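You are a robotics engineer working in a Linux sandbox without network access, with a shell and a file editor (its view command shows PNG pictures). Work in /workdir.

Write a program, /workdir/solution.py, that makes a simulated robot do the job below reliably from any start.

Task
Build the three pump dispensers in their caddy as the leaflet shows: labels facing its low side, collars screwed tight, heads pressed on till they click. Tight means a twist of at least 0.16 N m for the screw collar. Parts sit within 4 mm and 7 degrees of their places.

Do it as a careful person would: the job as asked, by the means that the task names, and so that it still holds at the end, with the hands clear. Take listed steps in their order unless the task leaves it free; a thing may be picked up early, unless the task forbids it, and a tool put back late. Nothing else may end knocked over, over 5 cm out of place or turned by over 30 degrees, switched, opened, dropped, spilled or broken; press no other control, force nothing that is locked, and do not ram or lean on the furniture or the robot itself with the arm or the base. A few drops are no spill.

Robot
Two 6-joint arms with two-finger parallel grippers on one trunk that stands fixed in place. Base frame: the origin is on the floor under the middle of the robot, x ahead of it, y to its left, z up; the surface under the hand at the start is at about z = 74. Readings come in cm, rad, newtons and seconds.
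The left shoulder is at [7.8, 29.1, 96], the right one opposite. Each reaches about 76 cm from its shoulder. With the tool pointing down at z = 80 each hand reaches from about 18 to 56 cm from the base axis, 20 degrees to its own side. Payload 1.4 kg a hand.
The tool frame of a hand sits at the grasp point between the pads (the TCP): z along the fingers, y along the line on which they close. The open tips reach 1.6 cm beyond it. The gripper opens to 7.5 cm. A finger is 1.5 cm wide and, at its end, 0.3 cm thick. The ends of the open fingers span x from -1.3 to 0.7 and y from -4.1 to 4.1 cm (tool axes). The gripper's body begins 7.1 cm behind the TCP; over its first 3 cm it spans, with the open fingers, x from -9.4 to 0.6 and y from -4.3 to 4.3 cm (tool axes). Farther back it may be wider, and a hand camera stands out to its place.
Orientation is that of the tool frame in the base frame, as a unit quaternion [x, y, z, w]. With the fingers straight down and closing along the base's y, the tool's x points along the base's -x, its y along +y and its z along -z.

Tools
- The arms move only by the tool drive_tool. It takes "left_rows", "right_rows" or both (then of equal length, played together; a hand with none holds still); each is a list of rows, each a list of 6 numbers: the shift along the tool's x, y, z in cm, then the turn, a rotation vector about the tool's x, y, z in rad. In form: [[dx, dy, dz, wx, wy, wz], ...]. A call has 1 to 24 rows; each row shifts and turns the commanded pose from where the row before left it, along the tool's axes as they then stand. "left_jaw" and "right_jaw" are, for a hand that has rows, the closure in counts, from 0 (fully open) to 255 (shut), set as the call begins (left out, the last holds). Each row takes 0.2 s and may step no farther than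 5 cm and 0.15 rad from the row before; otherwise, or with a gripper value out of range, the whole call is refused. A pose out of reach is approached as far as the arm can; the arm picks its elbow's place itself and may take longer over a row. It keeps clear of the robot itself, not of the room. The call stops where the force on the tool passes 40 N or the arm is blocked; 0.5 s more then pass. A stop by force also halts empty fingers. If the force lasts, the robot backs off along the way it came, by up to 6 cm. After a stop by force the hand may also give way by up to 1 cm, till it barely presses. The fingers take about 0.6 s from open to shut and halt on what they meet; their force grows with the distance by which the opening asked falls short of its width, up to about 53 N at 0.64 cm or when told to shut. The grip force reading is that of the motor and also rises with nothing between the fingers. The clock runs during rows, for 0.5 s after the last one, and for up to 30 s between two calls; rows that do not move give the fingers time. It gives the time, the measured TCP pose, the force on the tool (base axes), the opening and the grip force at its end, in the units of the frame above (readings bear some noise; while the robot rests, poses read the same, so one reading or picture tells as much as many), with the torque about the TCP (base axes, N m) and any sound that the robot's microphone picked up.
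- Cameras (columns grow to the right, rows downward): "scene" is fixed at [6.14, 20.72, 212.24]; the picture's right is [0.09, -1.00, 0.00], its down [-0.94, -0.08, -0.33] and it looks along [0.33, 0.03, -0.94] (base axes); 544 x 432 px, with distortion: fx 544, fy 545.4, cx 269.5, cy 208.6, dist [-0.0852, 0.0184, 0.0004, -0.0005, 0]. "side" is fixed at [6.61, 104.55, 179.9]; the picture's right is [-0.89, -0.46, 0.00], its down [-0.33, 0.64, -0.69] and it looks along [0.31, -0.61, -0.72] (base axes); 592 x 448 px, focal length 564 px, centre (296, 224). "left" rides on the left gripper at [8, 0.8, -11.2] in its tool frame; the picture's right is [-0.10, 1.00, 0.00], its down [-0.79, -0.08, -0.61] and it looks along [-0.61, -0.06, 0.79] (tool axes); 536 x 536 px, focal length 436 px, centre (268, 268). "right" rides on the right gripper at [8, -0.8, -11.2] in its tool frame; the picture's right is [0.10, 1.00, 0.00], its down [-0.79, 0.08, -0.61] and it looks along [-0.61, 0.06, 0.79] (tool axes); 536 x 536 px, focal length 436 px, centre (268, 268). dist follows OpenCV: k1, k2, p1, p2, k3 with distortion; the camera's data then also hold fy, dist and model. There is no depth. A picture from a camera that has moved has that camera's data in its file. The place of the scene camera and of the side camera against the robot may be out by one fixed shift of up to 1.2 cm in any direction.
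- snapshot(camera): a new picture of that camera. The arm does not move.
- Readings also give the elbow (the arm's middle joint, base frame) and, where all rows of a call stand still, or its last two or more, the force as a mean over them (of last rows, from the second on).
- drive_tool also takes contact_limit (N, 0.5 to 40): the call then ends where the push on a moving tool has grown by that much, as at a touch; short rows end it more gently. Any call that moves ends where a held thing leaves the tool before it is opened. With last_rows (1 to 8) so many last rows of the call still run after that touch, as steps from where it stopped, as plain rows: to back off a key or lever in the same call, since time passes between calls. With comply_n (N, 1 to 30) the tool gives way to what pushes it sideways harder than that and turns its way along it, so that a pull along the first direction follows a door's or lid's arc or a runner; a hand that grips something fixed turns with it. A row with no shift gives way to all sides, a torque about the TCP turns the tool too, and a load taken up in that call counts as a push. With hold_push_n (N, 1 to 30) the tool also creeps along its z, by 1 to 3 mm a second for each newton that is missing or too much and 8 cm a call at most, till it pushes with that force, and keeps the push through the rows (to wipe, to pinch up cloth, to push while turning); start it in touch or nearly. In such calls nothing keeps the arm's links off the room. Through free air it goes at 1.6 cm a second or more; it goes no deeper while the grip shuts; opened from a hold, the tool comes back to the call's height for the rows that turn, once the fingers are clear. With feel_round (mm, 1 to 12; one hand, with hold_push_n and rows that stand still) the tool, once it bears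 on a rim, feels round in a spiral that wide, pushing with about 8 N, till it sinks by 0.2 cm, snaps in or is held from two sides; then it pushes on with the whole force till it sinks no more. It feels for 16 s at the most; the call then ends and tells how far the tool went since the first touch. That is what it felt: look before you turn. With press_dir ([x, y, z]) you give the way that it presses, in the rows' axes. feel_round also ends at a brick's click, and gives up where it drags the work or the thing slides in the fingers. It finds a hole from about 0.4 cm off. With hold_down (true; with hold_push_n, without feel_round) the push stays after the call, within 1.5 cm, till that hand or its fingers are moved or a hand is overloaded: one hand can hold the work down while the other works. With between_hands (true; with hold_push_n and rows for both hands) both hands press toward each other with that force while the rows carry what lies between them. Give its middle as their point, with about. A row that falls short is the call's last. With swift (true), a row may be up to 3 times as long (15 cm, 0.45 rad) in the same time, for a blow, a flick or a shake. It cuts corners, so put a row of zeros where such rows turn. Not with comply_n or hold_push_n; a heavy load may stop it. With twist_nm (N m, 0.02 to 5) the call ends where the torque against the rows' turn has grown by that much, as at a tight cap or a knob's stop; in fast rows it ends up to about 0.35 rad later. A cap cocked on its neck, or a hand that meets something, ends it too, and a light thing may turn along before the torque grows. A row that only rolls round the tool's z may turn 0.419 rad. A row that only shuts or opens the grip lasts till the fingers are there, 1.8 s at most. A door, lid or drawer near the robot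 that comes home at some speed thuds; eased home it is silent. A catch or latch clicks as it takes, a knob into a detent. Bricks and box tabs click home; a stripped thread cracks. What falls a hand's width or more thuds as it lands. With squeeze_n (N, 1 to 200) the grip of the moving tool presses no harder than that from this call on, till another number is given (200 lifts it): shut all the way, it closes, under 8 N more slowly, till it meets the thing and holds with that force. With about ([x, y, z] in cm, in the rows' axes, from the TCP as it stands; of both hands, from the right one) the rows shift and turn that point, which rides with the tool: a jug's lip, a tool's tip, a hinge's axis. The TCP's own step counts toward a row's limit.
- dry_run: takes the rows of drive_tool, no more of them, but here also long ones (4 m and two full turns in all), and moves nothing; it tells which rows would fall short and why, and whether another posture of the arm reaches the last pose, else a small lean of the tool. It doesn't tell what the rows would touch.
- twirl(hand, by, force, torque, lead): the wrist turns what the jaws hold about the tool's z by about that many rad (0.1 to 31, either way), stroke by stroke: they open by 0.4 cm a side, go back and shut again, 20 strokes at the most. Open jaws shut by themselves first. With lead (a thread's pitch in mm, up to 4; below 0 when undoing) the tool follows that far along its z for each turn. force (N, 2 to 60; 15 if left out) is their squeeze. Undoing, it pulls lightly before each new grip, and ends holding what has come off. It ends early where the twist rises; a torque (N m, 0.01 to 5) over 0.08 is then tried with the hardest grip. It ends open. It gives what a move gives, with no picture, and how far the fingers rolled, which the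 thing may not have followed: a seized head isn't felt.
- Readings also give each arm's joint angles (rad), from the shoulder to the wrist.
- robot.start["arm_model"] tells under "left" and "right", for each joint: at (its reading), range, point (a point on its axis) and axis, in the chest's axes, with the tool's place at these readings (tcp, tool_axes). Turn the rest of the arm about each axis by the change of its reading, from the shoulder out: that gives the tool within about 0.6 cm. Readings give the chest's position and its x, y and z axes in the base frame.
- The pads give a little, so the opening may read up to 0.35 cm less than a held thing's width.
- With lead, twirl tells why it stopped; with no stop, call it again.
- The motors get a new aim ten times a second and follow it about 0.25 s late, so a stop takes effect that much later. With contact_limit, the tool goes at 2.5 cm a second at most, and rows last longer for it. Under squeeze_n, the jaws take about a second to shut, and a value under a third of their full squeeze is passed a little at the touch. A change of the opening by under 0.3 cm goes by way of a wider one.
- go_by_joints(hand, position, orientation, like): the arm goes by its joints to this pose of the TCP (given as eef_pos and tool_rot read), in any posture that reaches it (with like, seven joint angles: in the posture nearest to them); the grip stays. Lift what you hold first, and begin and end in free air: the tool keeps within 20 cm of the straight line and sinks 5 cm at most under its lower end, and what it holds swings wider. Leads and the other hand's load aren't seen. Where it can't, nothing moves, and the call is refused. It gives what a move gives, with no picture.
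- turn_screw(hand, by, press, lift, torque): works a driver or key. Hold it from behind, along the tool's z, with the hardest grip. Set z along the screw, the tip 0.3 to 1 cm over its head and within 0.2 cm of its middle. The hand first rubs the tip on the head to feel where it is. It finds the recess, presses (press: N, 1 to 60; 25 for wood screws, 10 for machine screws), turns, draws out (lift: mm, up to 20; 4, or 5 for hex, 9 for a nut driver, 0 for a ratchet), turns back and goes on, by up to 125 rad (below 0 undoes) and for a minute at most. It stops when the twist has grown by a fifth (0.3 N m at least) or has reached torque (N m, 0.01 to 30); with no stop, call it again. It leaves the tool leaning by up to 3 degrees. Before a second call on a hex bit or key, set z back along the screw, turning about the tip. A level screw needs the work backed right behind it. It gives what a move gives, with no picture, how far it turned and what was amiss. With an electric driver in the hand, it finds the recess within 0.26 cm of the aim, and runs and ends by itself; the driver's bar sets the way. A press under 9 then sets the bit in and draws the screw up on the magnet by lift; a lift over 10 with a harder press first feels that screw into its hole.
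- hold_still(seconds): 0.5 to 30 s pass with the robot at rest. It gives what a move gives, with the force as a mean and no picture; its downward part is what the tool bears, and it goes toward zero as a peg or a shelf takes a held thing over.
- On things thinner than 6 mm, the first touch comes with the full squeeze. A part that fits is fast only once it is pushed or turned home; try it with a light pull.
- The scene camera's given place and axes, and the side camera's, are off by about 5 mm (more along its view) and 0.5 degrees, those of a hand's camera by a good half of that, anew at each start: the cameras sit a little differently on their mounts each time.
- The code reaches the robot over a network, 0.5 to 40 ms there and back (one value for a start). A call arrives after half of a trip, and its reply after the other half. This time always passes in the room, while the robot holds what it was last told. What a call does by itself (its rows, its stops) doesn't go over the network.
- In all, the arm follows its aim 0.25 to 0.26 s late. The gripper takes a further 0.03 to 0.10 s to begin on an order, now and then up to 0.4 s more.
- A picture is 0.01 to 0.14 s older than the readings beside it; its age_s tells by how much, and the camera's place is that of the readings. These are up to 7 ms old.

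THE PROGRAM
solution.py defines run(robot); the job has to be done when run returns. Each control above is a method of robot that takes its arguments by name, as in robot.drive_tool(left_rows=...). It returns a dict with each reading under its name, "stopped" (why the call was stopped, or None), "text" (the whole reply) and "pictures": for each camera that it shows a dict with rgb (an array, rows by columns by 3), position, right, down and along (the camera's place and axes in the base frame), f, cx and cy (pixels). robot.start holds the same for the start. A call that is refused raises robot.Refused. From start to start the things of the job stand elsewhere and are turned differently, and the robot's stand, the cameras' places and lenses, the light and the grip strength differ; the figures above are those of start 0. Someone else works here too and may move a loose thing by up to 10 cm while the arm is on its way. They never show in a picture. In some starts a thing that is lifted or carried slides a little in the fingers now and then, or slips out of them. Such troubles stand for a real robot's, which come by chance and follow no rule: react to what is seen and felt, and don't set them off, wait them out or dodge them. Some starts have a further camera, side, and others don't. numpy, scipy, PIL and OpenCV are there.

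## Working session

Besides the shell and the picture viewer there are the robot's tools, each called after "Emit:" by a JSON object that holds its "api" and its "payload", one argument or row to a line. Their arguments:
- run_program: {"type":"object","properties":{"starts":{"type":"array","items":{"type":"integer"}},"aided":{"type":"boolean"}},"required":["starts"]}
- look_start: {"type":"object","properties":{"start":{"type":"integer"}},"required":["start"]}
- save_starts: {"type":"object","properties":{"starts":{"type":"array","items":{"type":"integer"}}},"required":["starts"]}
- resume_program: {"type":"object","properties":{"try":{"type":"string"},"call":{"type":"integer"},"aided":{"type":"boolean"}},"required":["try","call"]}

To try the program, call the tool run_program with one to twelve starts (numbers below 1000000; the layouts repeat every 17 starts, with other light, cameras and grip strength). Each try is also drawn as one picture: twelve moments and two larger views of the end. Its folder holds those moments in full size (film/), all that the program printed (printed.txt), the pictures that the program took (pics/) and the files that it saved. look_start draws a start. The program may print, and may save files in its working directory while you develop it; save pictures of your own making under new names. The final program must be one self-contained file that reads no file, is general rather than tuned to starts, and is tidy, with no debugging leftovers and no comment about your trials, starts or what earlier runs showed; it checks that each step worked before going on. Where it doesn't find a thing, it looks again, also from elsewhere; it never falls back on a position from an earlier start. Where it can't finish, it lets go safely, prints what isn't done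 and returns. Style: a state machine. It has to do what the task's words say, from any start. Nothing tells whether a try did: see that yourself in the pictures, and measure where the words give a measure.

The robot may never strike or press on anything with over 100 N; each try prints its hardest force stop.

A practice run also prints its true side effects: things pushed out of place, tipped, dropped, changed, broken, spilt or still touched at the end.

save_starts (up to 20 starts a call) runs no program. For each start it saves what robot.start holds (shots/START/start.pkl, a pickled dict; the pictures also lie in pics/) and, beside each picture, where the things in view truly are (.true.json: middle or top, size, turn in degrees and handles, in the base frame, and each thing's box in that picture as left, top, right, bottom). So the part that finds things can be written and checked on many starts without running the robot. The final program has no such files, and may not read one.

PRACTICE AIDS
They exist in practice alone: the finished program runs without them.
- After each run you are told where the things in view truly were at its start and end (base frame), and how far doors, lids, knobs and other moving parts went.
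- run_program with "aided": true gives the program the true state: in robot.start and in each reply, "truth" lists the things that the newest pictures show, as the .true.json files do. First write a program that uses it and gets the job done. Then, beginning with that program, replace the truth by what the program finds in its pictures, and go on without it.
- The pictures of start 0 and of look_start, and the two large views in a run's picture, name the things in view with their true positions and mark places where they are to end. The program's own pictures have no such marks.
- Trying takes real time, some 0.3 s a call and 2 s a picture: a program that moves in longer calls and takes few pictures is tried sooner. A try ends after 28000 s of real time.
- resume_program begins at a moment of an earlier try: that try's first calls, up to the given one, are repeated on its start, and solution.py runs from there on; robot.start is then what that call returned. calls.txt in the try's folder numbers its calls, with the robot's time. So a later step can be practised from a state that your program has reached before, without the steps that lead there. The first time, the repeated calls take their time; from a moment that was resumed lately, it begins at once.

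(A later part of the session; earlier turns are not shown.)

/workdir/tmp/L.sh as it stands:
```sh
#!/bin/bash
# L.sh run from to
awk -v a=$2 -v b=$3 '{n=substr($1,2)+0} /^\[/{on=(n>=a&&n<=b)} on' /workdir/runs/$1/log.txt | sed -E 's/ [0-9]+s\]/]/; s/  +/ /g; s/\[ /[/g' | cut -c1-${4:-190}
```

```bash
cd /workdir && bash tmp/L.sh 027_start104 474 494 170 | grep -v "brown true\|jaws"; echo ...; bash tmp/L.sh 027_start109 352 392 170 | grep -v "blue true" | head -50
```

```text
[474] settle 1 calls err 0.88 [-0.09 -0.01 0.06]
[475] st F [0.4, 0.5, 0.6] M [-0.02, 0.02, 0.01] lag [-3 17 21 -28 -7 -15] open 1.35 off 0.26 8.21 
[476] look right 0.3s pum0.64 pum0.68
[476] pump true [52. 10.4 92.2] yaw -129.0 tilt 15 err [-1.37 -0.69 0.31] dyaw -0.0 lean 1.1 Q0.64/2.06 inhand [0.78 0.03 0.14] [-2.4 15.5 0.9]
[477] st F [-0.6, 0.3, 0.9] M [0.04, 0.04, 0.0] lag [-4 21 14 -5 -4 -11] open 1.35 off 0.58 4.47 
[478] look right 0.2s gre0.88 pum0.64 MISS pump
[478] pump true [52.1 10.5 88.5] yaw -128.0 tilt 16 err [-1.41 -0.64 0.23] dyaw -0.0 lean 1.2 Q-1.00/1.83 inhand [0.78 0.03 0.14] [-2.4 15.5 0.9]
[478] == centre pump of the brown bottle 
[481] settle 3 calls err 2.23 [0.23 0.13 0.08]
[482] look right 0.3s gre0.91 pum0.46 pum0.64
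[482] pump true [52.2 10.1 87.5] yaw -129.0 tilt 15 err [-1.39 -0.59 0.33] dyaw -0.0 lean 0.6 Q0.46/1.62 inhand [0.78 0.03 0.16] [-2.5 15.3 0.8]
[485] settle 3 calls err 0.77 [0.06 0.01 0.03]
[485] == work_in pump of the brown bottle 
[486] st F [-1.2, 1.0, 3.1] M [0.03, 0.1, 0.03] lag [-1 31 27 6 18 0] open 1.35 off 1.35 1.52 
[487] st F [-0.2, 1.4, 2.5] M [0.05, 0.08, 0.08] lag [4 -3 23 36 43 5] open 1.35 off 1.38 1.40 
[488] st F [0.3, 1.9, 1.6] M [0.1, 0.02, -0.02] lag [-9 -6 31 48 0 -21] open 1.35 off 1.56 1.40 
[489] st F [-0.8, 0.6, 3.8] M [0.12, 0.17, 0.14] lag [2 10 32 59 61 2] open 1.35 off 1.49 0.94 
[490] st F [-1.4, 1.8, 3.8] M [0.19, 0.05, 0.03] lag [-11 16 34 90 11 -36] open 1.35 off 1.50 0.91 
[490] PRINT pump of the brown bottle: it caught on the rim
[490] pump true [51.7 11.7 85.1] yaw -128.0 tilt 22 err [-1.49 -1.18 0.08] dyaw -0.0 lean 2.4
[490] == recover pump of the brown bottle 
[492] == choose pump of the brown bottle 
[492] == align pump of the brown bottle 
[492] == check_seal pump of the brown bottle 
...
[352] st F [0.0, 0.0, 0.6] M [-0.05, 0.05, -0.03] lag [-8 7 11 -16 5 1] open 1.32 off 0.30 4.17 
[353] look left 0.1s gre0.94 bro1.00 pum0.97 pum0.82 pum0.42
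[353] pump true [31.1 32.9 88.5] yaw -3.0 tilt 1 err [-0.65 -0.07 -0.03] dyaw -0.0 lean 0.7 Q0.97/1.55 inhand [0.08 0. 0.02] [0. -0. -0.]
[353] == centre pump of the blue bottle 
[354] settle 1 calls err 0.74 [0.02 0.01 -0.08]
[355] look left 0.1s gre0.78 bro1.00 pum0.95 pum0.72 MISS pump
[355] pump true [31.1 32.8 87.7] yaw -2.0 tilt 1 err [-0.64 0.02 -0. ] dyaw 0.0 lean 1.1 Q0.95/1.40 inhand [0.09 0. 0.01] [-0. 0.1 -0. ]
[358] settle 3 calls err 1.58 [-0.07 0.02 -0.07]
[358] == work_in pump of the blue bottle 
[359] st F [-0.5, -0.1, 0.8] M [-0.02, 0.05, 0.01] lag [1 1 12 -7 9 -13] open 1.32 off 0.45 0.12 
[359] == release pump of the blue bottle 
[361] jaws (2.92,) 2.92 0.1
[363] look left 0.1s fin0.99 fin0.99 gre0.97 blu1.00 bro0.97 pum0.95 pum0.71 pum0.58
[363] pump true [30.9 33.1 84.3] yaw -2.0 tilt 0 err [-0.35 0.17 -0.17] dyaw -0.0 lean 0.4 Q0.95/0.76 
[363] == verify pump of the blue bottle 
[363] PRINT pump of the blue bottle: the pump does not sit in its place
[363] pump true [30.9 33.1 84.3] yaw -2.0 tilt 0 err [-0.35 0.17 -0.17] dyaw -0.0 lean 0.4
[363] == recover pump of the blue bottle 
[363] == choose pump of the blue bottle 
[364] look scene 0.1s 
[365] look side 0.1s 
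[365] == approach pump of the blue bottle left cost 0.55 tilt 10 pump [30.52 33.24 87.72] 
[366] jaws (3.8899999999999997,) 3.84 0.0
[368] END 1.00 facing 0.89 scale 16 votes 4.0 table collar true [36.5 23. 75.1] yaw 36.0 tilt 0 err [-0.58 -0.02 0.02] dyaw -0.0 lean 0.0
[368] look left 0.2s fin1.00 fin0.99 gre0.64 blu0.99 cad0.97 bro0.99 col0.75 pum0.94
[368] pump true [30.9 33.1 84.3] yaw -2.0 tilt 0 err [-0.47 0.04 -0.13] dyaw -0.0 lean 0.8 Q0.94/0.57 
[368] == grasp pump of the blue bottle 
[369] settle 0 calls err 0.47 [0.09 -0.06 -0.08]
[370] END 1.00 facing 0.87 scale 18 votes 4.0 table collar true [36.5 23. 75.1] yaw 36.0 tilt 0 err [-0.58 -0.02 0.02] dyaw -0.0 lean 0.0
[370] look left 0.1s fin1.00 fin0.97 gre0.59 blu1.00 cad0.98 bro0.97 col0.79 pum1.00
[370] pump true [30.9 33.1 84.3] yaw -2.0 tilt 0 err [-0.48 0.01 -0.13] dyaw 0.0 lean 0.6 Q1.00/0.68 
[372] settle 1 calls err 0.66 [-0.08 0.02 0.03]
[373] jaws (0, 45) 1.37 42.6
[375] look left 0.2s gre0.87 blu0.77 cad0.95 bro0.91 pum0.89 pum0.94 pum0.59 MISS seal
[375] pump true [30.5 33.2 96.9] yaw -2.0 tilt 0 err [-0.48 0.01 -0.04] dyaw -0.0 lean 0.2 Q0.89/1.37 inhand [-0.03 -0.01 -0.05] [0.3 0.3 -0.6]
[375] == align pump of the blue bottle 
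[375] == check_seal pump of the blue bottle 
[377] END 0.43 facing 0.94 scale 13 votes 4.0 table collar true [36.5 23. 75.1] yaw 36.0 tilt 0 err [-0.58 -0.03 0.02] dyaw -0.0 lean 0.0
[377] look left 0.1s blu0.87 sea0.99 cad0.94 bro0.97 col1.00 hea0.97 pum0.89
[377] pump true [31.8 25.9 92.7] yaw 0.0 tilt 5 err [-0.59 -0.11 -0.08] dyaw -0.0 lean 4.4 Q0.89/1.14 inhand [-0.03 -0.01 -0.05] [0.3 0.5 -0.6]
[377] == choose pump of the blue bottle 
[377] == put_aside seal of the blue bottle 
[377] == align seal of the blue bottle 
[380] look left 0.1s pum0.89
[380] pump true [36.6 54.6 83.9] yaw 105.0 tilt 29 err [-0.55 -0.23 -0.07] dyaw 0.0 lean 29.1 Q0.89/1.34 inhand [-0.03 -0.01 -0.05] [0.3 0.5 -0.5]
[380] == set_down seal of the blue bottle 
[381] st F [0.3, -0.8, 3.2] M [0.01, -0.11, 0.03] lag [3 27 3 30 20 3] open 1.37 off 0.41 -0.18 
[381] == release seal of the blue bottle 
[383] TEXT None ['heard: thud']
[383] jaws (2.97,) 2.94 0.1
```

```bash
cd /workdir; ls; wc -l src/*.py; cat mk.sh; ls runs | tail -15
```

```text
dev
mk.sh
pics
runs
shots
solution.py
src
src_v17
src_v18
src_v19
src_v20
src_v21
src_v26
start0
tmp
   200 src/p1_geometry.py
   144 src/p2_shapes.py
   201 src/p3_vision.py
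   249 src/p4_belief.py
   625 src/p5_world.py
   368 src/p6_motion.py
   454 src/p7_plans.py
   753 src/p8_task.py
  2994 total
#!/bin/bash
# usage: mk.sh [extra files]  -> development build
cd /workdir; cat src/p*.py dev/hooks.py "$@" > solution.py; python -m py_compile solution.py && rm -rf __pycache__
026_start42
026_start46
026_start55
027_start100
027_start101
027_start102
027_start103
027_start104
027_start105
027_start106
027_start107
027_start108
027_start109
027_start110
027_start111
```

```bash
cd /workdir; cat src/p8*.py
```

```text
# -------------------------------------------------------------------------------------- task

LET_GO, SEATED = spread(.15, .15, .02, .04), spread(.05, .03, .004, .02)
PITCH, THREAD, FREE_RUN = .3, .6, 11.7
SNUG, TIGHT = .09, .27
POCKET_PLAY, RAKE_STROKE = .13, 5.5
PATIENCE = 24


class Job:
    """One part of the leaflet's list and the pocket that it belongs to."""

    def __init__(self, kind, pocket):
        self.kind, self.pocket, self.spec = kind, pocket, PARTS[kind]
        self.part, self.done, self.attempts, self.misfits = None, False, 0, 0
        self.puzzling, self.turned, self.idle_twists, self.snug_at = False, 0., [], None

    def __str__(self):
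        bottle = COLOURS[self.pocket] + ' bottle'
        return bottle if self.kind in COLOURS else '%s of the %s' % (self.kind, bottle)


class Builder:
    """The state machine. Each state is a method that gives the next one."""

    def __init__(self, robot):
        self.world = world = World(robot)
        self.arms = [Arm(world, side) for side in SIDES]
        for arm, other in zip(self.arms, self.arms[::-1]):
            arm.other = other
            arm.read(robot.start)
        self.caddy = world.one('caddy')
        self.jobs = [Job(kind or colour, pocket)
                     for kind in (None, 'seal', 'pump', 'collar', 'head')
                     for pocket, colour in enumerate(COLOURS)]
        self.job = self.plan = self.strokes = self.heading = self.way_out = self.taken = None
        self.wanted = self.unsearched = None
        self.state, self.setbacks, self.gathering = self.begin, 0, True

    def step(self):
        setbacks = Setback, self.world.robot.Refused, ValueError, LookupError, ArithmeticError
        try:
            self.state = self.state()
        except setbacks as setback:
            print('%s: %s' % (self.job or 'start', setback))
            self.setbacks += 1
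            if self.setbacks == 3 * PATIENCE:
                for job in self.jobs:
                    job.attempts = 2 * PATIENCE
            self.state = self.slipped if isinstance(setback, Slip) else self.recover
            if self.setbacks >= 4 * PATIENCE:
                self.state = self.give_up if self.setbacks == 4 * PATIENCE else None

    @property
    def held(self):
        return next((arm.load for arm in self.arms if arm.load), None)

    # ---- looking

    def rest(self, arm):
        if norm(arm.tool.q - REST) > .2:
            arm.travel(REST)

    def overview(self):
        """Looks through the fixed cameras."""
        for name in self.world.cameras:
            if name not in SIDES:
                self.world.look(name, seek=not all(thing.located for thing in self.world.things))

    def view(self, points, distance, thing=None):
        """Looks at some points with the hand that sees them best. Gives the study, if any."""
        (_, q), arm = min(((best_view(arm, points, distance, thing), arm) for arm in self.arms),
                          key=lambda offer: offer[0][0])
        if q is None:
            return None
        if thing:
            thing.viewpoints.append(arm.view_from(q).p)
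        if Room(arm).clearance(q[None], arm.balls())[0] < FAR - .1:
            self.rest(arm.other)
        try:
            arm.travel(q)
        except Setback:
            self.rest(arm.other)
            arm.travel(q)
        return self.world.look(arm.side, seek=not all(t.located for t in self.world.things))

    def examine(self, thing):
        """Looks at a thing from new sides until it is clear how it stands, or that it's gone."""
        misses = 0
        for _ in range(5):
            points = apply(thing.T, thing.shape.points[::1 + len(thing.shape.points) // 40])
            study = self.view(points, 24 + thing.shape.radius, thing)
            if study and thing in study.clear and not thing.ambiguous:
                return
            misses += bool(study and thing in study.missing)
            if misses == 2 or not thing.located:
                break
        if misses == 2 or thing.kind in PARTS and not thing.parent:
            self.world.lose(thing)
        raise Setback('got no clear view of the %s' % thing.kind)

    def has_moved(self, arm, thing):
        """Looks with a hand's camera. Tells if a thing isn't where it was."""
        before = thing.T
        study = self.world.look(arm.side)
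        distance, angle = gap(before, thing.T)
        gone = not thing.located or thing in study.missing and not study.fills(thing)
        return gone or distance > 2 or angle > .4

    def loose_parts(self):
        return [t for t in self.world.all(self.job.kind) if t.located and not t.fitted]

    def begin(self):
        pictures = self.world.robot.start['pictures']
        for name in sorted(pictures):
            self.world.look(name, pictures[name], seek=name not in SIDES)
        return self.survey

    def survey(self):
        for arm in self.arms:
            self.rest(arm)
        self.overview()
        for thing in (self.caddy, self.world.one('rack'), *map(self.world.one, COLOURS)):
            if thing.located and (thing.ambiguous or thing.kind == 'rack'):
                self.examine(thing)
        return self.choose

    def seek(self, thing):
        """Starts a search where a thing was last seen from close by, or else next to the robot."""
        spots = table_spots(self.world, 5., 16)
        hint = thing.p if thing.confirmed else (25, 20, TABLE)
        self.wanted, self.unsearched = thing, spots[np.argsort(norm((spots - hint)[:, :2], axis=1))]
        self.world.tumbled.update([thing.kind] * bool(self.job.attempts > 1))
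        return self.search

    def search(self):
        """Goes over the table with the hands' cameras."""
        spots = self.unsearched
        if self.wanted.located:
            return self.choose
        if not len(spots):
            self.job.attempts += PATIENCE // 4
            raise Setback('found no %s' % self.wanted.kind)
        self.unsearched = spots[1:]
        study = self.view(spots[norm(spots - spots[0], axis=1) < 9] + UP, 30)
        if study:
            seen = ~study.scenery(study.bodies).hides(spots + UP, None)
            seen &= study.view.inside(study.view.project(spots), 30)
            seen &= study.view.depth(spots) < 60
            self.unsearched = spots[~seen & (norm(spots - spots[0], axis=1) > 6)]
        return self.search

    # ---- planning

    def pending(self):
        """The first job that is still to do, unless an earlier one of its bottle has failed."""
        failed = {job.pocket for job in self.jobs if not job.done and job.attempts >= PATIENCE}
        return next((job for job in self.jobs if not job.done and job.pocket not in failed), None)

    def goal(self, kind):
        """Where a part of this kind belongs in the pocket of the job."""
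        pocket, spec = self.job.pocket, PARTS[kind]
        if kind in COLOURS:
            return Place(self.caddy, shift((POCKETS[pocket], 0, CADDY_FLOOR)), spec.entry)
        bottle = self.world.one(COLOURS[pocket])
        yaw = yaw_of(self.caddy.T) - yaw_of(bottle.T)
        return Place(bottle, standing(spec.seat * UP, yaw), spec.entry)

    def misplacement(self, part):
        """A part's pose in the frame of its place, in the nearest turn that looks alike."""
        error = inverse(self.goal(part.kind).T) @ part.T
        period = {'head': 2 * math.pi}.get(part.kind, math.pi if part.kind in COLOURS else 1e-6)
        return error @ spun(wrap(yaw_of(error), period) - yaw_of(error))

    def sits(self, part):
        error = self.misplacement(part)
        return (not part.doubted and not isinstance(part.parent, Tool) and norm(error[:2, 3]) < .33
                and abs(error[2, 3]) < .35 and lean_of(error) < .1 and abs(yaw_of(error)) < .085)

    def choose(self):
        held = self.held
        if held and held.fitted and self.job.attempts < PATIENCE + 3:
            self.job.attempts += 1
            return self.align
        for job in self.jobs:
            job.done = job.done and job.part.fitted
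        self.job = job = self.pending()
        if job and self.gathering and (not held or held.kind == 'pump'):
            return self.gather
        if held and not (job and job.kind == held.kind):
            return self.put_aside
        if not job:
            return self.finish
        job.attempts += 1
        if job.part and job.part.fitted:
            return self.take_collar if job.kind == 'collar' else self.trim
        job.part = None
        if not held:
            self.overview()
        parts = [held] if held else self.loose_parts()
        if not self.caddy.located or not parts:
            return self.seek(min(self.caddy, *self.world.all(job.kind), key=lambda t: t.located))
        for thing in (self.caddy, *parts):
            if thing is not held and (thing.ambiguous or thing.doubted):
                self.examine(thing)
        parts = [part for part in parts if part.located]
        for part in parts:
            if job.kind != 'head' and self.sits(part):
                return self.accept(part)
        self.plan = self.best_plan(parts)
        if not self.plan.arm:
            self.gathering = not held
            for part in parts:
                part.doubted = not held
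            raise Setback('no hand can take it')
        return self.align if held else self.approach

    def best_plan(self, parts):
        """Fits a part directly if that is easy enough, else by way of another place."""
        arms, job, goal = self.arms, self.job, self.goal(self.job.kind)
        fittings = {arm: fitting_costs(arm, parts[0], goal) for arm in arms}
        picks = {part: {arm: pick_costs(arm, part) for arm in arms} for part in parts}
        plan = cheapest(best_carry(arm, part, picks[part][arm], goal, fittings[arm])
                        for arm in arms for part in parts)
        if self.held and job.misfits % 6 == 5:
            plan = plan._replace(cost=plan.cost + 30)
        if plan.cost > 7:
            relays = [plan_relay(part, picks[part], goal, fittings) for part in parts]
            plan = cheapest([plan, *relays])
        return plan

    def gather(self):
        """Brings forward the parts that are hard to grip, or will be beside the full caddy."""
        loose = [t for t in self.world.things
                 if t.kind in PARTS and not t.parent and t.errands < PATIENCE]
        parts = [t for t in loose if t.kind not in SMALL and t.located and remote(self.arms, t)]
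        with filled(self.caddy):
            parts += [t for t in loose
                      if t.kind in SMALL and (not t.located or remote(self.arms, t))]
        for part in sorted(parts, key=lambda t: t.located and trouble(self.arms, t)):
            if not part.located:
                part.errands += PATIENCE // 2
                return self.seek(part)
            if part.doubted or part.ambiguous or not part.confirmed:
                part.errands += .5
                self.examine(part)
                return self.choose
            self.plan = plan_fetch(self.arms, part)
            part.errands += 1 if self.plan.arm or self.held else 4
            if self.plan.arm:
                return self.approach
        self.gathering = bool(self.held)
        return self.put_aside if self.held else self.choose

    def put_aside(self):
        part, self.plan = self.held, plan_aside(self.arms, self.held)
        if not self.plan.arm:
            raise Setback('found no place to put the %s down' % part.kind)
        return self.align

    # ---- fetching

    def reach(self, arm, part, hover, opening):
        """Brings a hand to a pose near a part. Tells if the part is still there."""
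        self.rest(arm.other)
        if not arm.load:
            arm.jaws(opening)
        arm.travel(arm.postures(hover))
        part.loosen(spread(.05, 0, 0, .01))
        return not self.has_moved(arm, part)

    def preview(self, arm, points, hover):
        """Turns the hand's camera on points that it won't show from a pose. Tells if it did."""
        posture = arm.postures(hover)
        view = arm.view_from(posture)
        if view.inside(view.project(points)).all():
            return False
        _, posture = best_view(arm, points, 18, near=posture)
        if posture is not None:
            arm.travel(posture)
        return posture is not None

    def close_in(self, arm, part, grip):
        """Lines the open hand up with a grip by sight, and moves onto it."""
        near = grip @ shift((0, 0, -1.5))
        self.way_out = arm, withdrawn(part.T @ grip)
        arm.glide(part.T @ near)
        arm.settle(part.T @ near, PAD, spread(.3, .5, .03, .05), 2)
        if self.has_moved(arm, part):
            raise Setback('the %s is no longer where it was' % part.kind)
        arm.glide(part.T @ grip, .7)
        arm.settle(part.T @ grip, PAD, spread(.15, .14, .025, .05), 5)

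    def pinch(self, arm, part):
        spec = PARTS[part.kind]
        arm.jaws(0, spec.squeeze)
        if not .6 * spec.width < arm.tool.opening < spec.width + .6:
            part.doubted = True
            raise Setback('the fingers did not close on the %s' % part.kind)

    def approach(self):
        _, arm, part, grip, place = self.plan
        part.failures += 1
        if place.entry:
            there = self.reach(arm, part, withdrawn(part.T @ grip), PARTS[part.kind].width + WIDE)
            return self.grasp if there else self.choose
        self.rest(arm.other)
        if not arm.load:
            arm.jaws(0)
        marks = apply(part.T, ring(1, 2)[::5])
        if self.preview(arm, marks, self.beside(4)) and self.has_moved(arm, part):
            return self.choose
        return self.drag if self.reach(arm, part, self.beside(4), 0) else self.choose

    def grasp(self):
        _, arm, part, grip, _ = self.plan
        tool, lift = arm.tool, lift_of(part)
        if part.kind == 'seal' and part.parent:
            grip = raised(grip, .3)
        self.close_in(arm, part, grip)
        self.pinch(arm, part)
        self.taken = part, Place(part.parent, part.local(), lift)
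        self.world.take(part, tool, grip)
        part.failures -= 1
        self.leave(arm, raised(tool.T, lift))
        self.world.look(arm.side)
        return self.choose if self.gathering and part.kind == 'pump' else self.align

    def beside(self, height):
        """The tool's pose at a height over the start of a drag."""
        _, arm, part, grip, _ = self.plan
        probe = shift(part.p + height * UP) @ grip
        return probe @ inverse(arm.load.local()) if arm.load else probe

    def drag(self):
        """Draws a part with the fingers, or pushes it by a short stroke with a pump's tube."""
        _, arm, part, _, place = self.plan
        tool, before, move, pump = arm.tool, part.p, place.T[:3, 3] - part.p, arm.load
        point = apply(pump.local(), PUMP_TIP * UP) if pump else PAD
        self.way_out = arm, self.beside(4)
        for height, slack in ((2, .4), (1, .2)):
< truncated lines 344-425 >
...an
        self.caddy.loosen(spread(.08, 0, 0, .004))
        if place.anchor is not self.caddy:
            place.anchor.loosen(spread(.05, 0, 0, .02))
        self.caddy.doubted = self.has_moved(arm, place.anchor)
        return self.caddy.doubted

    def align(self):
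        """Carries the part over its place. It looks at that first if it can't from above it."""
        _, arm, part, _, place = self.plan
        if part.kind == 'pump' and self.job.puzzling:
            return self.check_seal
        self.rest(arm.other)
        hover = self.carried_to(place.entry + HOVER)
        if not place.anchor:
            arm.travel(arm.postures(hover))
            self.world.look(arm.side, seek=True)
            return self.set_down
        marks = apply(place.anchor.T, ring(9.5, 2.5)[::5])
        previewed = place.anchor is not self.caddy and self.preview(arm, marks, hover)
        if previewed and self.place_has_moved():
            return self.choose
        arm.travel(arm.postures(self.carried_to(place.entry + HOVER)))
        if self.place_has_moved():
            return self.choose
        self.way_out = arm, self.carried_to(place.entry + HOVER)
        arm.glide(self.carried_to(place.entry + .8), .8)
        self.world.look(arm.side)
        return self.inspect if self.job.puzzling or part.kind == 'pump' else self.thread

    def check_seal(self):
        """A pump that was drawn out again may have cocked the seal, or taken it along."""
        self.job.puzzling = False
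        for seal in self.world.all('seal'):
            if seal.fitted and seal.parent is self.plan.place.anchor:
                seal.unsettle(3, 5)
                self.world.let_go = seal
                self.examine(seal)
                seal.fitted = self.sits(seal)
        return self.choose

    def inspect(self):
        """The free hand's camera shows a pump, or a part after a misfit, from another side."""
        _, arm, part, _, _ = self.plan
        self.job.puzzling = False
        part.viewpoints = [self.world.cameras[arm.side].p]
        marks = apply(part.T, ring(part.shape.bottom, 1.2)[::5])
        _, posture = best_view(arm.other, marks, 22, part)
        if posture is not None:
            arm.other.travel(posture)
            part.unsettle(1, 1)
            self.world.look(arm.other.side)
            self.rest(arm.other)
        return self.thread

    def thread(self):
        """Leads the part down the stretch where it has play."""
        arm, entry, snug = self.plan.arm, self.spec.entry, self.spec.snug
        self.job.puzzling = self.plan.part.kind == 'pump'
        if entry > snug:
            self.line_up(self.guess(.3) @ self.carried_to(entry + .5), 1.5, 4)
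            for height in sorted({max(entry - 3, snug + .8), snug + .8}, reverse=True):
                self.lower(height)
                self.world.look(arm.side)
                beside, above = self.offset(entry - height)
                if beside > .9 or above > height + 1.5:
                    raise self.misfit('it missed its way in')
        return self.centre

    def centre(self):
        """Lines the part up closely, just over where its play ends."""
        snug = self.spec.snug
        self.line_up(self.guess(.1) @ self.carried_to(snug + .3), 1.5, 3)
        self.world.look(self.plan.arm.side)
        self.line_up(self.guess(.1) @ self.carried_to(snug), 1, 3 if snug else 5)
        return self.work_in if snug else self.release

    def work_in(self):
        """Sinks the part into its place. Turning it to and fro eases it past a rim."""
        head = self.plan.part.kind == 'head'
        self.plan.arm.sounds = ''
        for push, sweep in ((0, 0), (1, .3), (1.5, -.3), (3, .3), (4, -.3)):
            self.lower(0, push, sweep)
            if self.offset()[1] < (.95 if head else .38):
                return self.press if head else self.release
        raise self.misfit('it caught on the rim')

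    def press(self):
        """Pushes a head onto its stem, harder and harder, until it clicks."""
        arm = self.plan.arm
        for push in range(8, 33, 4):
            self.lower(np.clip(self.offset()[1], 0, .8), push)
            if 'snap' in arm.sounds or 'click' in arm.sounds:
                return self.release
        raise self.misfit('it did not click')

    def set_down(self):
        self.way_out = self.plan.arm, self.plan.arm.tool.T
        self.lower(0, 2)
        if self.offset()[1] < -.7:
            raise Setback('the table is not where it should be')
        return self.release

    def release(self):
        _, arm, part, _, place = self.plan
        arm.relax()
        if place.anchor:
            part.attach(place.anchor, LET_GO)
            part.anchor[2, 3] = place.local[2, 3]
            place.anchor.loosen(spread(0, 0, 0, .04 * (part.kind == 'head')))
            self.world.let_go = part
        else:
            part.put(None, shift((part.p - place.T[:3, 3]) * (1, 1, 0)) @ place.T, ON_TABLE * .3)
            part.poise = 1.
        part.doubted, part.viewpoints = True, []
        for head in {part, self.job.part} & {*self.world.all('head')}:
            head.votes = 0.
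        self.way_out = arm, withdrawn(arm.tool.T)
        arm.jaws(arm.tool.opening + NARROW)
        self.leave(arm, withdrawn(arm.tool.T))
        if not place.anchor and place.T[2, 2] < .99:
            self.world.lose(part)
        self.world.look(arm.side, seek=not part.located)
        if place.anchor and place.anchor.kind != 'rack':
            return self.verify
        self.job.misfits = 0
        return self.choose

    def verify(self):
        """Checks by sight that the part sits in its place. A head that has clicked stays on."""
        part = self.plan.part
        if part.kind == 'head':
            self.job.part, part.fitted = part, True
        for thing in (part, self.job.part or part):
            if thing.doubted or thing.ambiguous:
                self.examine(thing)
        if not self.sits(part) and part.kind != 'head':
            raise self.misfit('the %s does not sit in its place' % part.kind)
        return self.accept(part)

    def accept(self, part):
        job, place = self.job, self.goal(part.kind)
        beside = self.misplacement(part)[:3, 3] * (1, 1, 0) * (part.kind in COLOURS)
        yaw = yaw_of(inverse(place.T) @ part.T)
        part.put(place.anchor, place.local @ standing(beside, yaw), SEATED)
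        part.votes = SURE if part.kind == 'collar' else part.votes
        part.fitted, job.part, job.done = True, job.part or part, part.kind != 'collar'
        if job.kind == 'head':
            job.done = max(map(abs, self.askew())) < .065 + .002 * job.attempts
        self.world.let_go, job.misfits = None, 0
        self.gathering = job.kind not in ('collar', 'head')
        return self.choose

    # ---- screwing

    def round_collar(self, heading):
        return standing(self.job.part.p) @ grips('collar', heading, self.strokes.tilt + 0 * heading)

    def hand_heading(self):
        T = self.strokes.arm.tool.T
        return self.heading + wrap(math.atan2(-T[0, 1], T[1, 1]) - self.heading)

    def take_collar(self):
        collar = self.job.part
        self.strokes = strokes = min((plan_strokes(arm, collar) for arm in self.arms),
                                     key=lambda plan: plan.cost)
        if math.isinf(strokes.cost):
            raise Setback('no hand can turn it')
        grip = inverse(collar.T) @ self.round_collar(strokes.first)
        self.plan = Plan(strokes.cost, strokes.arm, collar, grip)
        opening = self.job.spec.width + NARROW
        if not self.reach(strokes.arm, collar, withdrawn(collar.T @ grip), opening):
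            self.examine(collar)
            return self.choose
        self.close_in(strokes.arm, collar, grip)
        self.pinch(strokes.arm, collar)
        self.heading = strokes.first
        return self.screw

    def swing_back(self):
        """Lets go of the collar and takes it again at the start of the stroke."""
        collar, (_, arm, _, first, _) = self.job.part, self.strokes
        arm.relax()
        arm.jaws(self.job.spec.width + NARROW)
        headings = np.linspace(self.heading, first, 2 + int((first - self.heading) / .13))
        arm.follow(arm.postures(self.round_collar(headings[1:])))
        collar.parent.loosen(spread(.05, 0, 0, .06))
        self.caddy.loosen(spread(.1, 0, 0, .01))
        self.world.look(arm.side)
        arm.settle(self.round_collar(first), PAD, spread(.17, .17, .035, .2), 4)
        self.pinch(arm, collar)
        self.heading = first
        return self.screw

    def screw(self):
        """Turns the collar briskly while it runs free, and then by small steps until it's tight.

        Toward the end the hand presses down, so that the caddy doesn't turn along.
        """
        job, (_, arm, _, first, last) = self.job, self.strokes
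        collar, room = job.part, self.heading - last
        brisk = job.turned < FREE_RUN - .15 and job.snug_at is None
        last_stroke_begins = not brisk and job.turned < FREE_RUN + .1
        if room < .03 or last_stroke_begins and room < min(1.4, first - last - .3):
            return self.swing_back
        step = min(room, FREE_RUN - job.turned if brisk else .14 if job.snug_at is None else .05)
        headings = np.linspace(self.heading, self.heading - step, 2 + int(step / .14))[1:]
        path = arm.postures(self.round_collar(headings)) + arm.strain(collar.p, 3 if brisk else 13)
        before = self.hand_heading()
        stopped = arm.work(path, **({'twist_nm': .25} if brisk else {}))
        self.heading -= step
        job.turned += before - self.hand_heading()
        if stopped:
            self.heading = self.hand_heading()
        collar.anchor[2, 3] = job.spec.seat - min(PITCH * job.turned / (2 * math.pi), THREAD)
        self.way_out = arm, withdrawn(arm.tool.T)
        twist = arm.reply[arm.side + '_moment'][2]
        rise = twist - np.median(job.idle_twists[-3:] or [.05])
        if rise < SNUG or brisk and not stopped:
            job.idle_twists += [twist] * (job.snug_at is None)
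        elif job.snug_at is None:
            job.snug_at = job.turned
        if rise > TIGHT and not brisk:
            return self.square
        if job.turned > (2 * FREE_RUN if job.snug_at is None else job.snug_at + 1):
            job.snug_at, job.turned = None, FREE_RUN
            raise Setback('it turns without getting tight')
        return self.screw

    # ---- setting straight

    def askew(self):
        """By how much the job's head and its bottle are turned from the caddy's low side."""
        return [yaw_of(self.misplacement(thing)) for thing in (self.job.part, self.job.part.parent)]

    def trim(self):
        """Turns a head on its stem until it points the way of the label.

        The bottle goes along until it meets the walls of its pocket.
        """
        head = self.job.part
        if head.doubted or head.ambiguous:
            self.examine(head)
            return self.accept(head)
        bottle, (nozzle, label) = head.parent, self.askew()
        end = -math.copysign(POCKET_PLAY, nozzle - label) if abs(nozzle - label) > .04 else label
        angle = np.clip(end - nozzle, -.7, .7) * (end != label)
        costs = np.array([sum(grip_costs(arm, head, head.T @ spun(yaw), 1, NARROW, [head])
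                              for yaw in (0, angle)) + 3 * (TILTS - .1) ** 2 for arm in self.arms])
        if np.isinf(costs.min()):
            raise Setback('no hand can turn it')
        side, *k = np.unravel_index(costs.argmin(), costs.shape)
        arm, grip = self.arms[side], grips('head', HEADINGS[tuple(k)], TILTS[tuple(k)])
        self.plan = Plan(costs.min(), arm, head, grip)
        if not self.reach(arm, head, withdrawn(head.T @ grip), self.job.spec.width + NARROW):
            return self.choose
        self.close_in(arm, head, grip)
        self.pinch(arm, head)
        before, yaws = arm.tool.T, np.linspace(0, angle, 9)
        arm.work(arm.postures(standing(head.p, yaws) @ shift(-head.p) @ before))
        bottle.spin(end - label)
        head.spin(yaw_of(arm.tool.T @ inverse(before)) - end + label, .1)
        return self.square

    def square(self):
        """The bottle went along as far as its pocket lets it: it is put back by its top."""
        arm, bottle = self.plan.arm, self.job.part.parent
        arm.relax()
        self.caddy.loosen(spread(.3, 0, 0, .03))
        bottle.loosen(spread(.15, 0, .01, .1))
        self.world.look(arm.side)
        place = self.goal(bottle.kind)
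        turned = yaw_of(inverse(place.T) @ bottle.T) - yaw_of(self.misplacement(bottle))
        self.plan = Plan(0, arm, bottle, None, place._replace(local=place.local @ spun(turned)))
        self.taken = bottle, self.plan.place
        bottle.attach(arm.tool, IN_HAND)
        self.way_out = arm, self.carried_to(place.entry + HOVER)
        return self.centre

    # ---- setbacks and the end

    def slipped(self):
        """A part that slips out over its place, or where it was taken, has likely dropped in."""
        (part, origin), goal = self.taken, self.plan.place
        foot = part.shape.bottom * UP
        for place in (goal, origin) if self.plan.part is part and goal else (origin,):
            beside = apply(part.T, foot) - apply(place.T, foot)
            if not part.located and norm(beside[:2]) < 1.5 and beside[2] < place.entry + 4:
                part.put(place.anchor, place.local, LET_GO if place.anchor else ON_TABLE)
                part.doubted, self.world.let_go = True, part
                self.world.question(part)
        return self.recover

    def recover(self):
        """Takes a hand out of a tight spot. It lets go of anything that it isn't carrying."""
        if self.way_out:
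            (arm, way_out), self.way_out = self.way_out, None
            arm.relax()
            if not arm.load and arm.tool.opening > .6:
                arm.jaws(max(arm.tool.opening, self.spec.width + NARROW))
            arm.retreat(way_out)
        return self.choose

    def give_up(self):
        """Lowers what is still in a hand until it rests on something, and lets go."""
        for arm in self.arms:
            if arm.load:
                height = apply(arm.load.T, arm.load.shape.points)[:, 2].min() - TABLE
                arm.work(arm.line(raised(arm.tool.T, -height), 1.), contact_limit=8)
                arm.jaws(arm.tool.opening + WIDE)
                arm.load.attach(None, FALLEN)
                arm.glide(withdrawn(arm.tool.T))
        return self.finish

    def finish(self):
        for arm in self.arms:
            self.rest(arm)
        return None

    def report(self):
        undone = [str(job) for job in self.jobs if not job.done]
        print('Not done: %s.' % ', '.join(undone) if undone else 'All three dispensers are built.')


def run(robot):
    builder = Builder(robot)
    while builder.state:
        builder.step()
    builder.report()
```

```bash
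cd /workdir; sed -n 340,428p src/p8*.py
```

```text
        tool, before, move, pump = arm.tool, part.p, place.T[:3, 3] - part.p, arm.load
        point = apply(pump.local(), PUMP_TIP * UP) if pump else PAD
        self.way_out = arm, self.beside(4)
        for height, slack in ((2, .4), (1, .2)):
            arm.glide(self.beside(height))
            arm.settle(self.beside(height), point, spread(slack, .4, .06, .1), 3)
            if self.has_moved(arm, part):
                raise Setback('the %s is no longer where it was' % part.kind)
        start, slack = self.beside(0), (RAKE_GAP - .3) * bool(pump) * move / norm(move)
        if pump:
            move = move * min(1, RAKE_STROKE / norm(move)) + slack
            arm.glide(start)
            arm.settle(start, point, spread(.15, .2, .06, .1), 4)
        pull = arm.postures(shift(np.linspace(0, 1, 18)[:, None] * move) @ start)
        arm.work([*arm.line(start, .4), *(pull + arm.strain(apply(start, PAD), 0 if pump else 2))])
        moved = apply(tool.T, point) - apply(start, point) - slack
        part.put(None, shift(moved * (1, 1, 0)) @ part.T, ON_TABLE)
        part.doubted, part.viewpoints = True, []
        part.votes, part.poise = part.votes * (part.kind != 'head'), .7
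        self.world.tumbled.add(part.kind)
        self.leave(arm, shift(4 * UP - slack) @ tool.T)
        self.examine(part)
        part.failures -= int(norm(part.p - before) > 2)
        return self.choose

    def leave(self, arm, way_out):
        self.way_out = arm, way_out
        arm.retreat(way_out)
        self.way_out = None

    # ---- fitting

    @property
    def spec(self):
        return PARTS[self.plan.part.kind]

    @property
    def foot(self):
        """The lowest point of the part's axis, in the frame of the hand that holds it."""
        return apply(self.plan.part.local(), self.plan.part.shape.bottom * UP)

    def carried_to(self, height):
        """The tool's pose that puts the part in the hand at a height over its place."""
        return raised(self.plan.place.T, height) @ inverse(self.plan.part.local())

    def offset(self, rise=0.):
        """How far the part's axis is beside its place, and above it, at a rise over its foot."""
        part, place = self.plan.part, self.plan.place
        point = (part.shape.bottom + rise) * UP
        error = apply(part.T, point) - apply(place.T, point)
        return norm(error[:2]), error[2]

    def guess(self, play):
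        """A shift to another side after each misfit, in case the sight is out by about the play."""
        way = turn(2, 2.4 * self.job.misfits)[:, 0]
        return shift(play * (self.job.misfits > 1) * way)

    def line_up(self, goal, leeway, tries):
        """Brings the foot of the part to a goal, and the part upright."""
        slack = spread(.08, .15, .02, .025 if self.plan.part.shape.period else .3)
        self.plan.arm.settle(goal, self.foot, leeway * slack, tries)

    def lower(self, height, push=0., sweep=0.):
        """Lowers the part to a height over its place, and pushes if it is held up.

        Then it turns the part by sweep, as far as there is room, and back again.
        """
        _, arm, part, _, place = self.plan
        goal, strain, axis = self.carried_to(height), arm.strain(part.p, push), place.T[:3, 3]
        path = list(arm.line(goal, .4))
        path += [path[-1] + share * strain for share in (.3, .6, 1) if push]
        if sweep:
            poses = standing(axis, sweep * np.array([1, 2, 3, 2, 1]) / 3) @ shift(-axis) @ goal
            free = np.isfinite(awkwardness(Room(arm, [part], False), [poses], arm.tool.opening))
            path += [*(arm.tool.joints_for(poses[free]) + strain), path[-1]]
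        arm.work(path)

    def misfit(self, reason):
        self.job.misfits += 1
        self.job.puzzling = True
        if self.plan.part.kind == 'collar':
            self.world.question(self.plan.part)
        return Setback(reason)

    def place_has_moved(self):
        _, arm, _, _, place = self.plan
        self.caddy.loosen(spread(.08, 0, 0, .004))
        if place.anchor is not self.caddy:
            place.anchor.loosen(spread(.05, 0, 0, .02))
```

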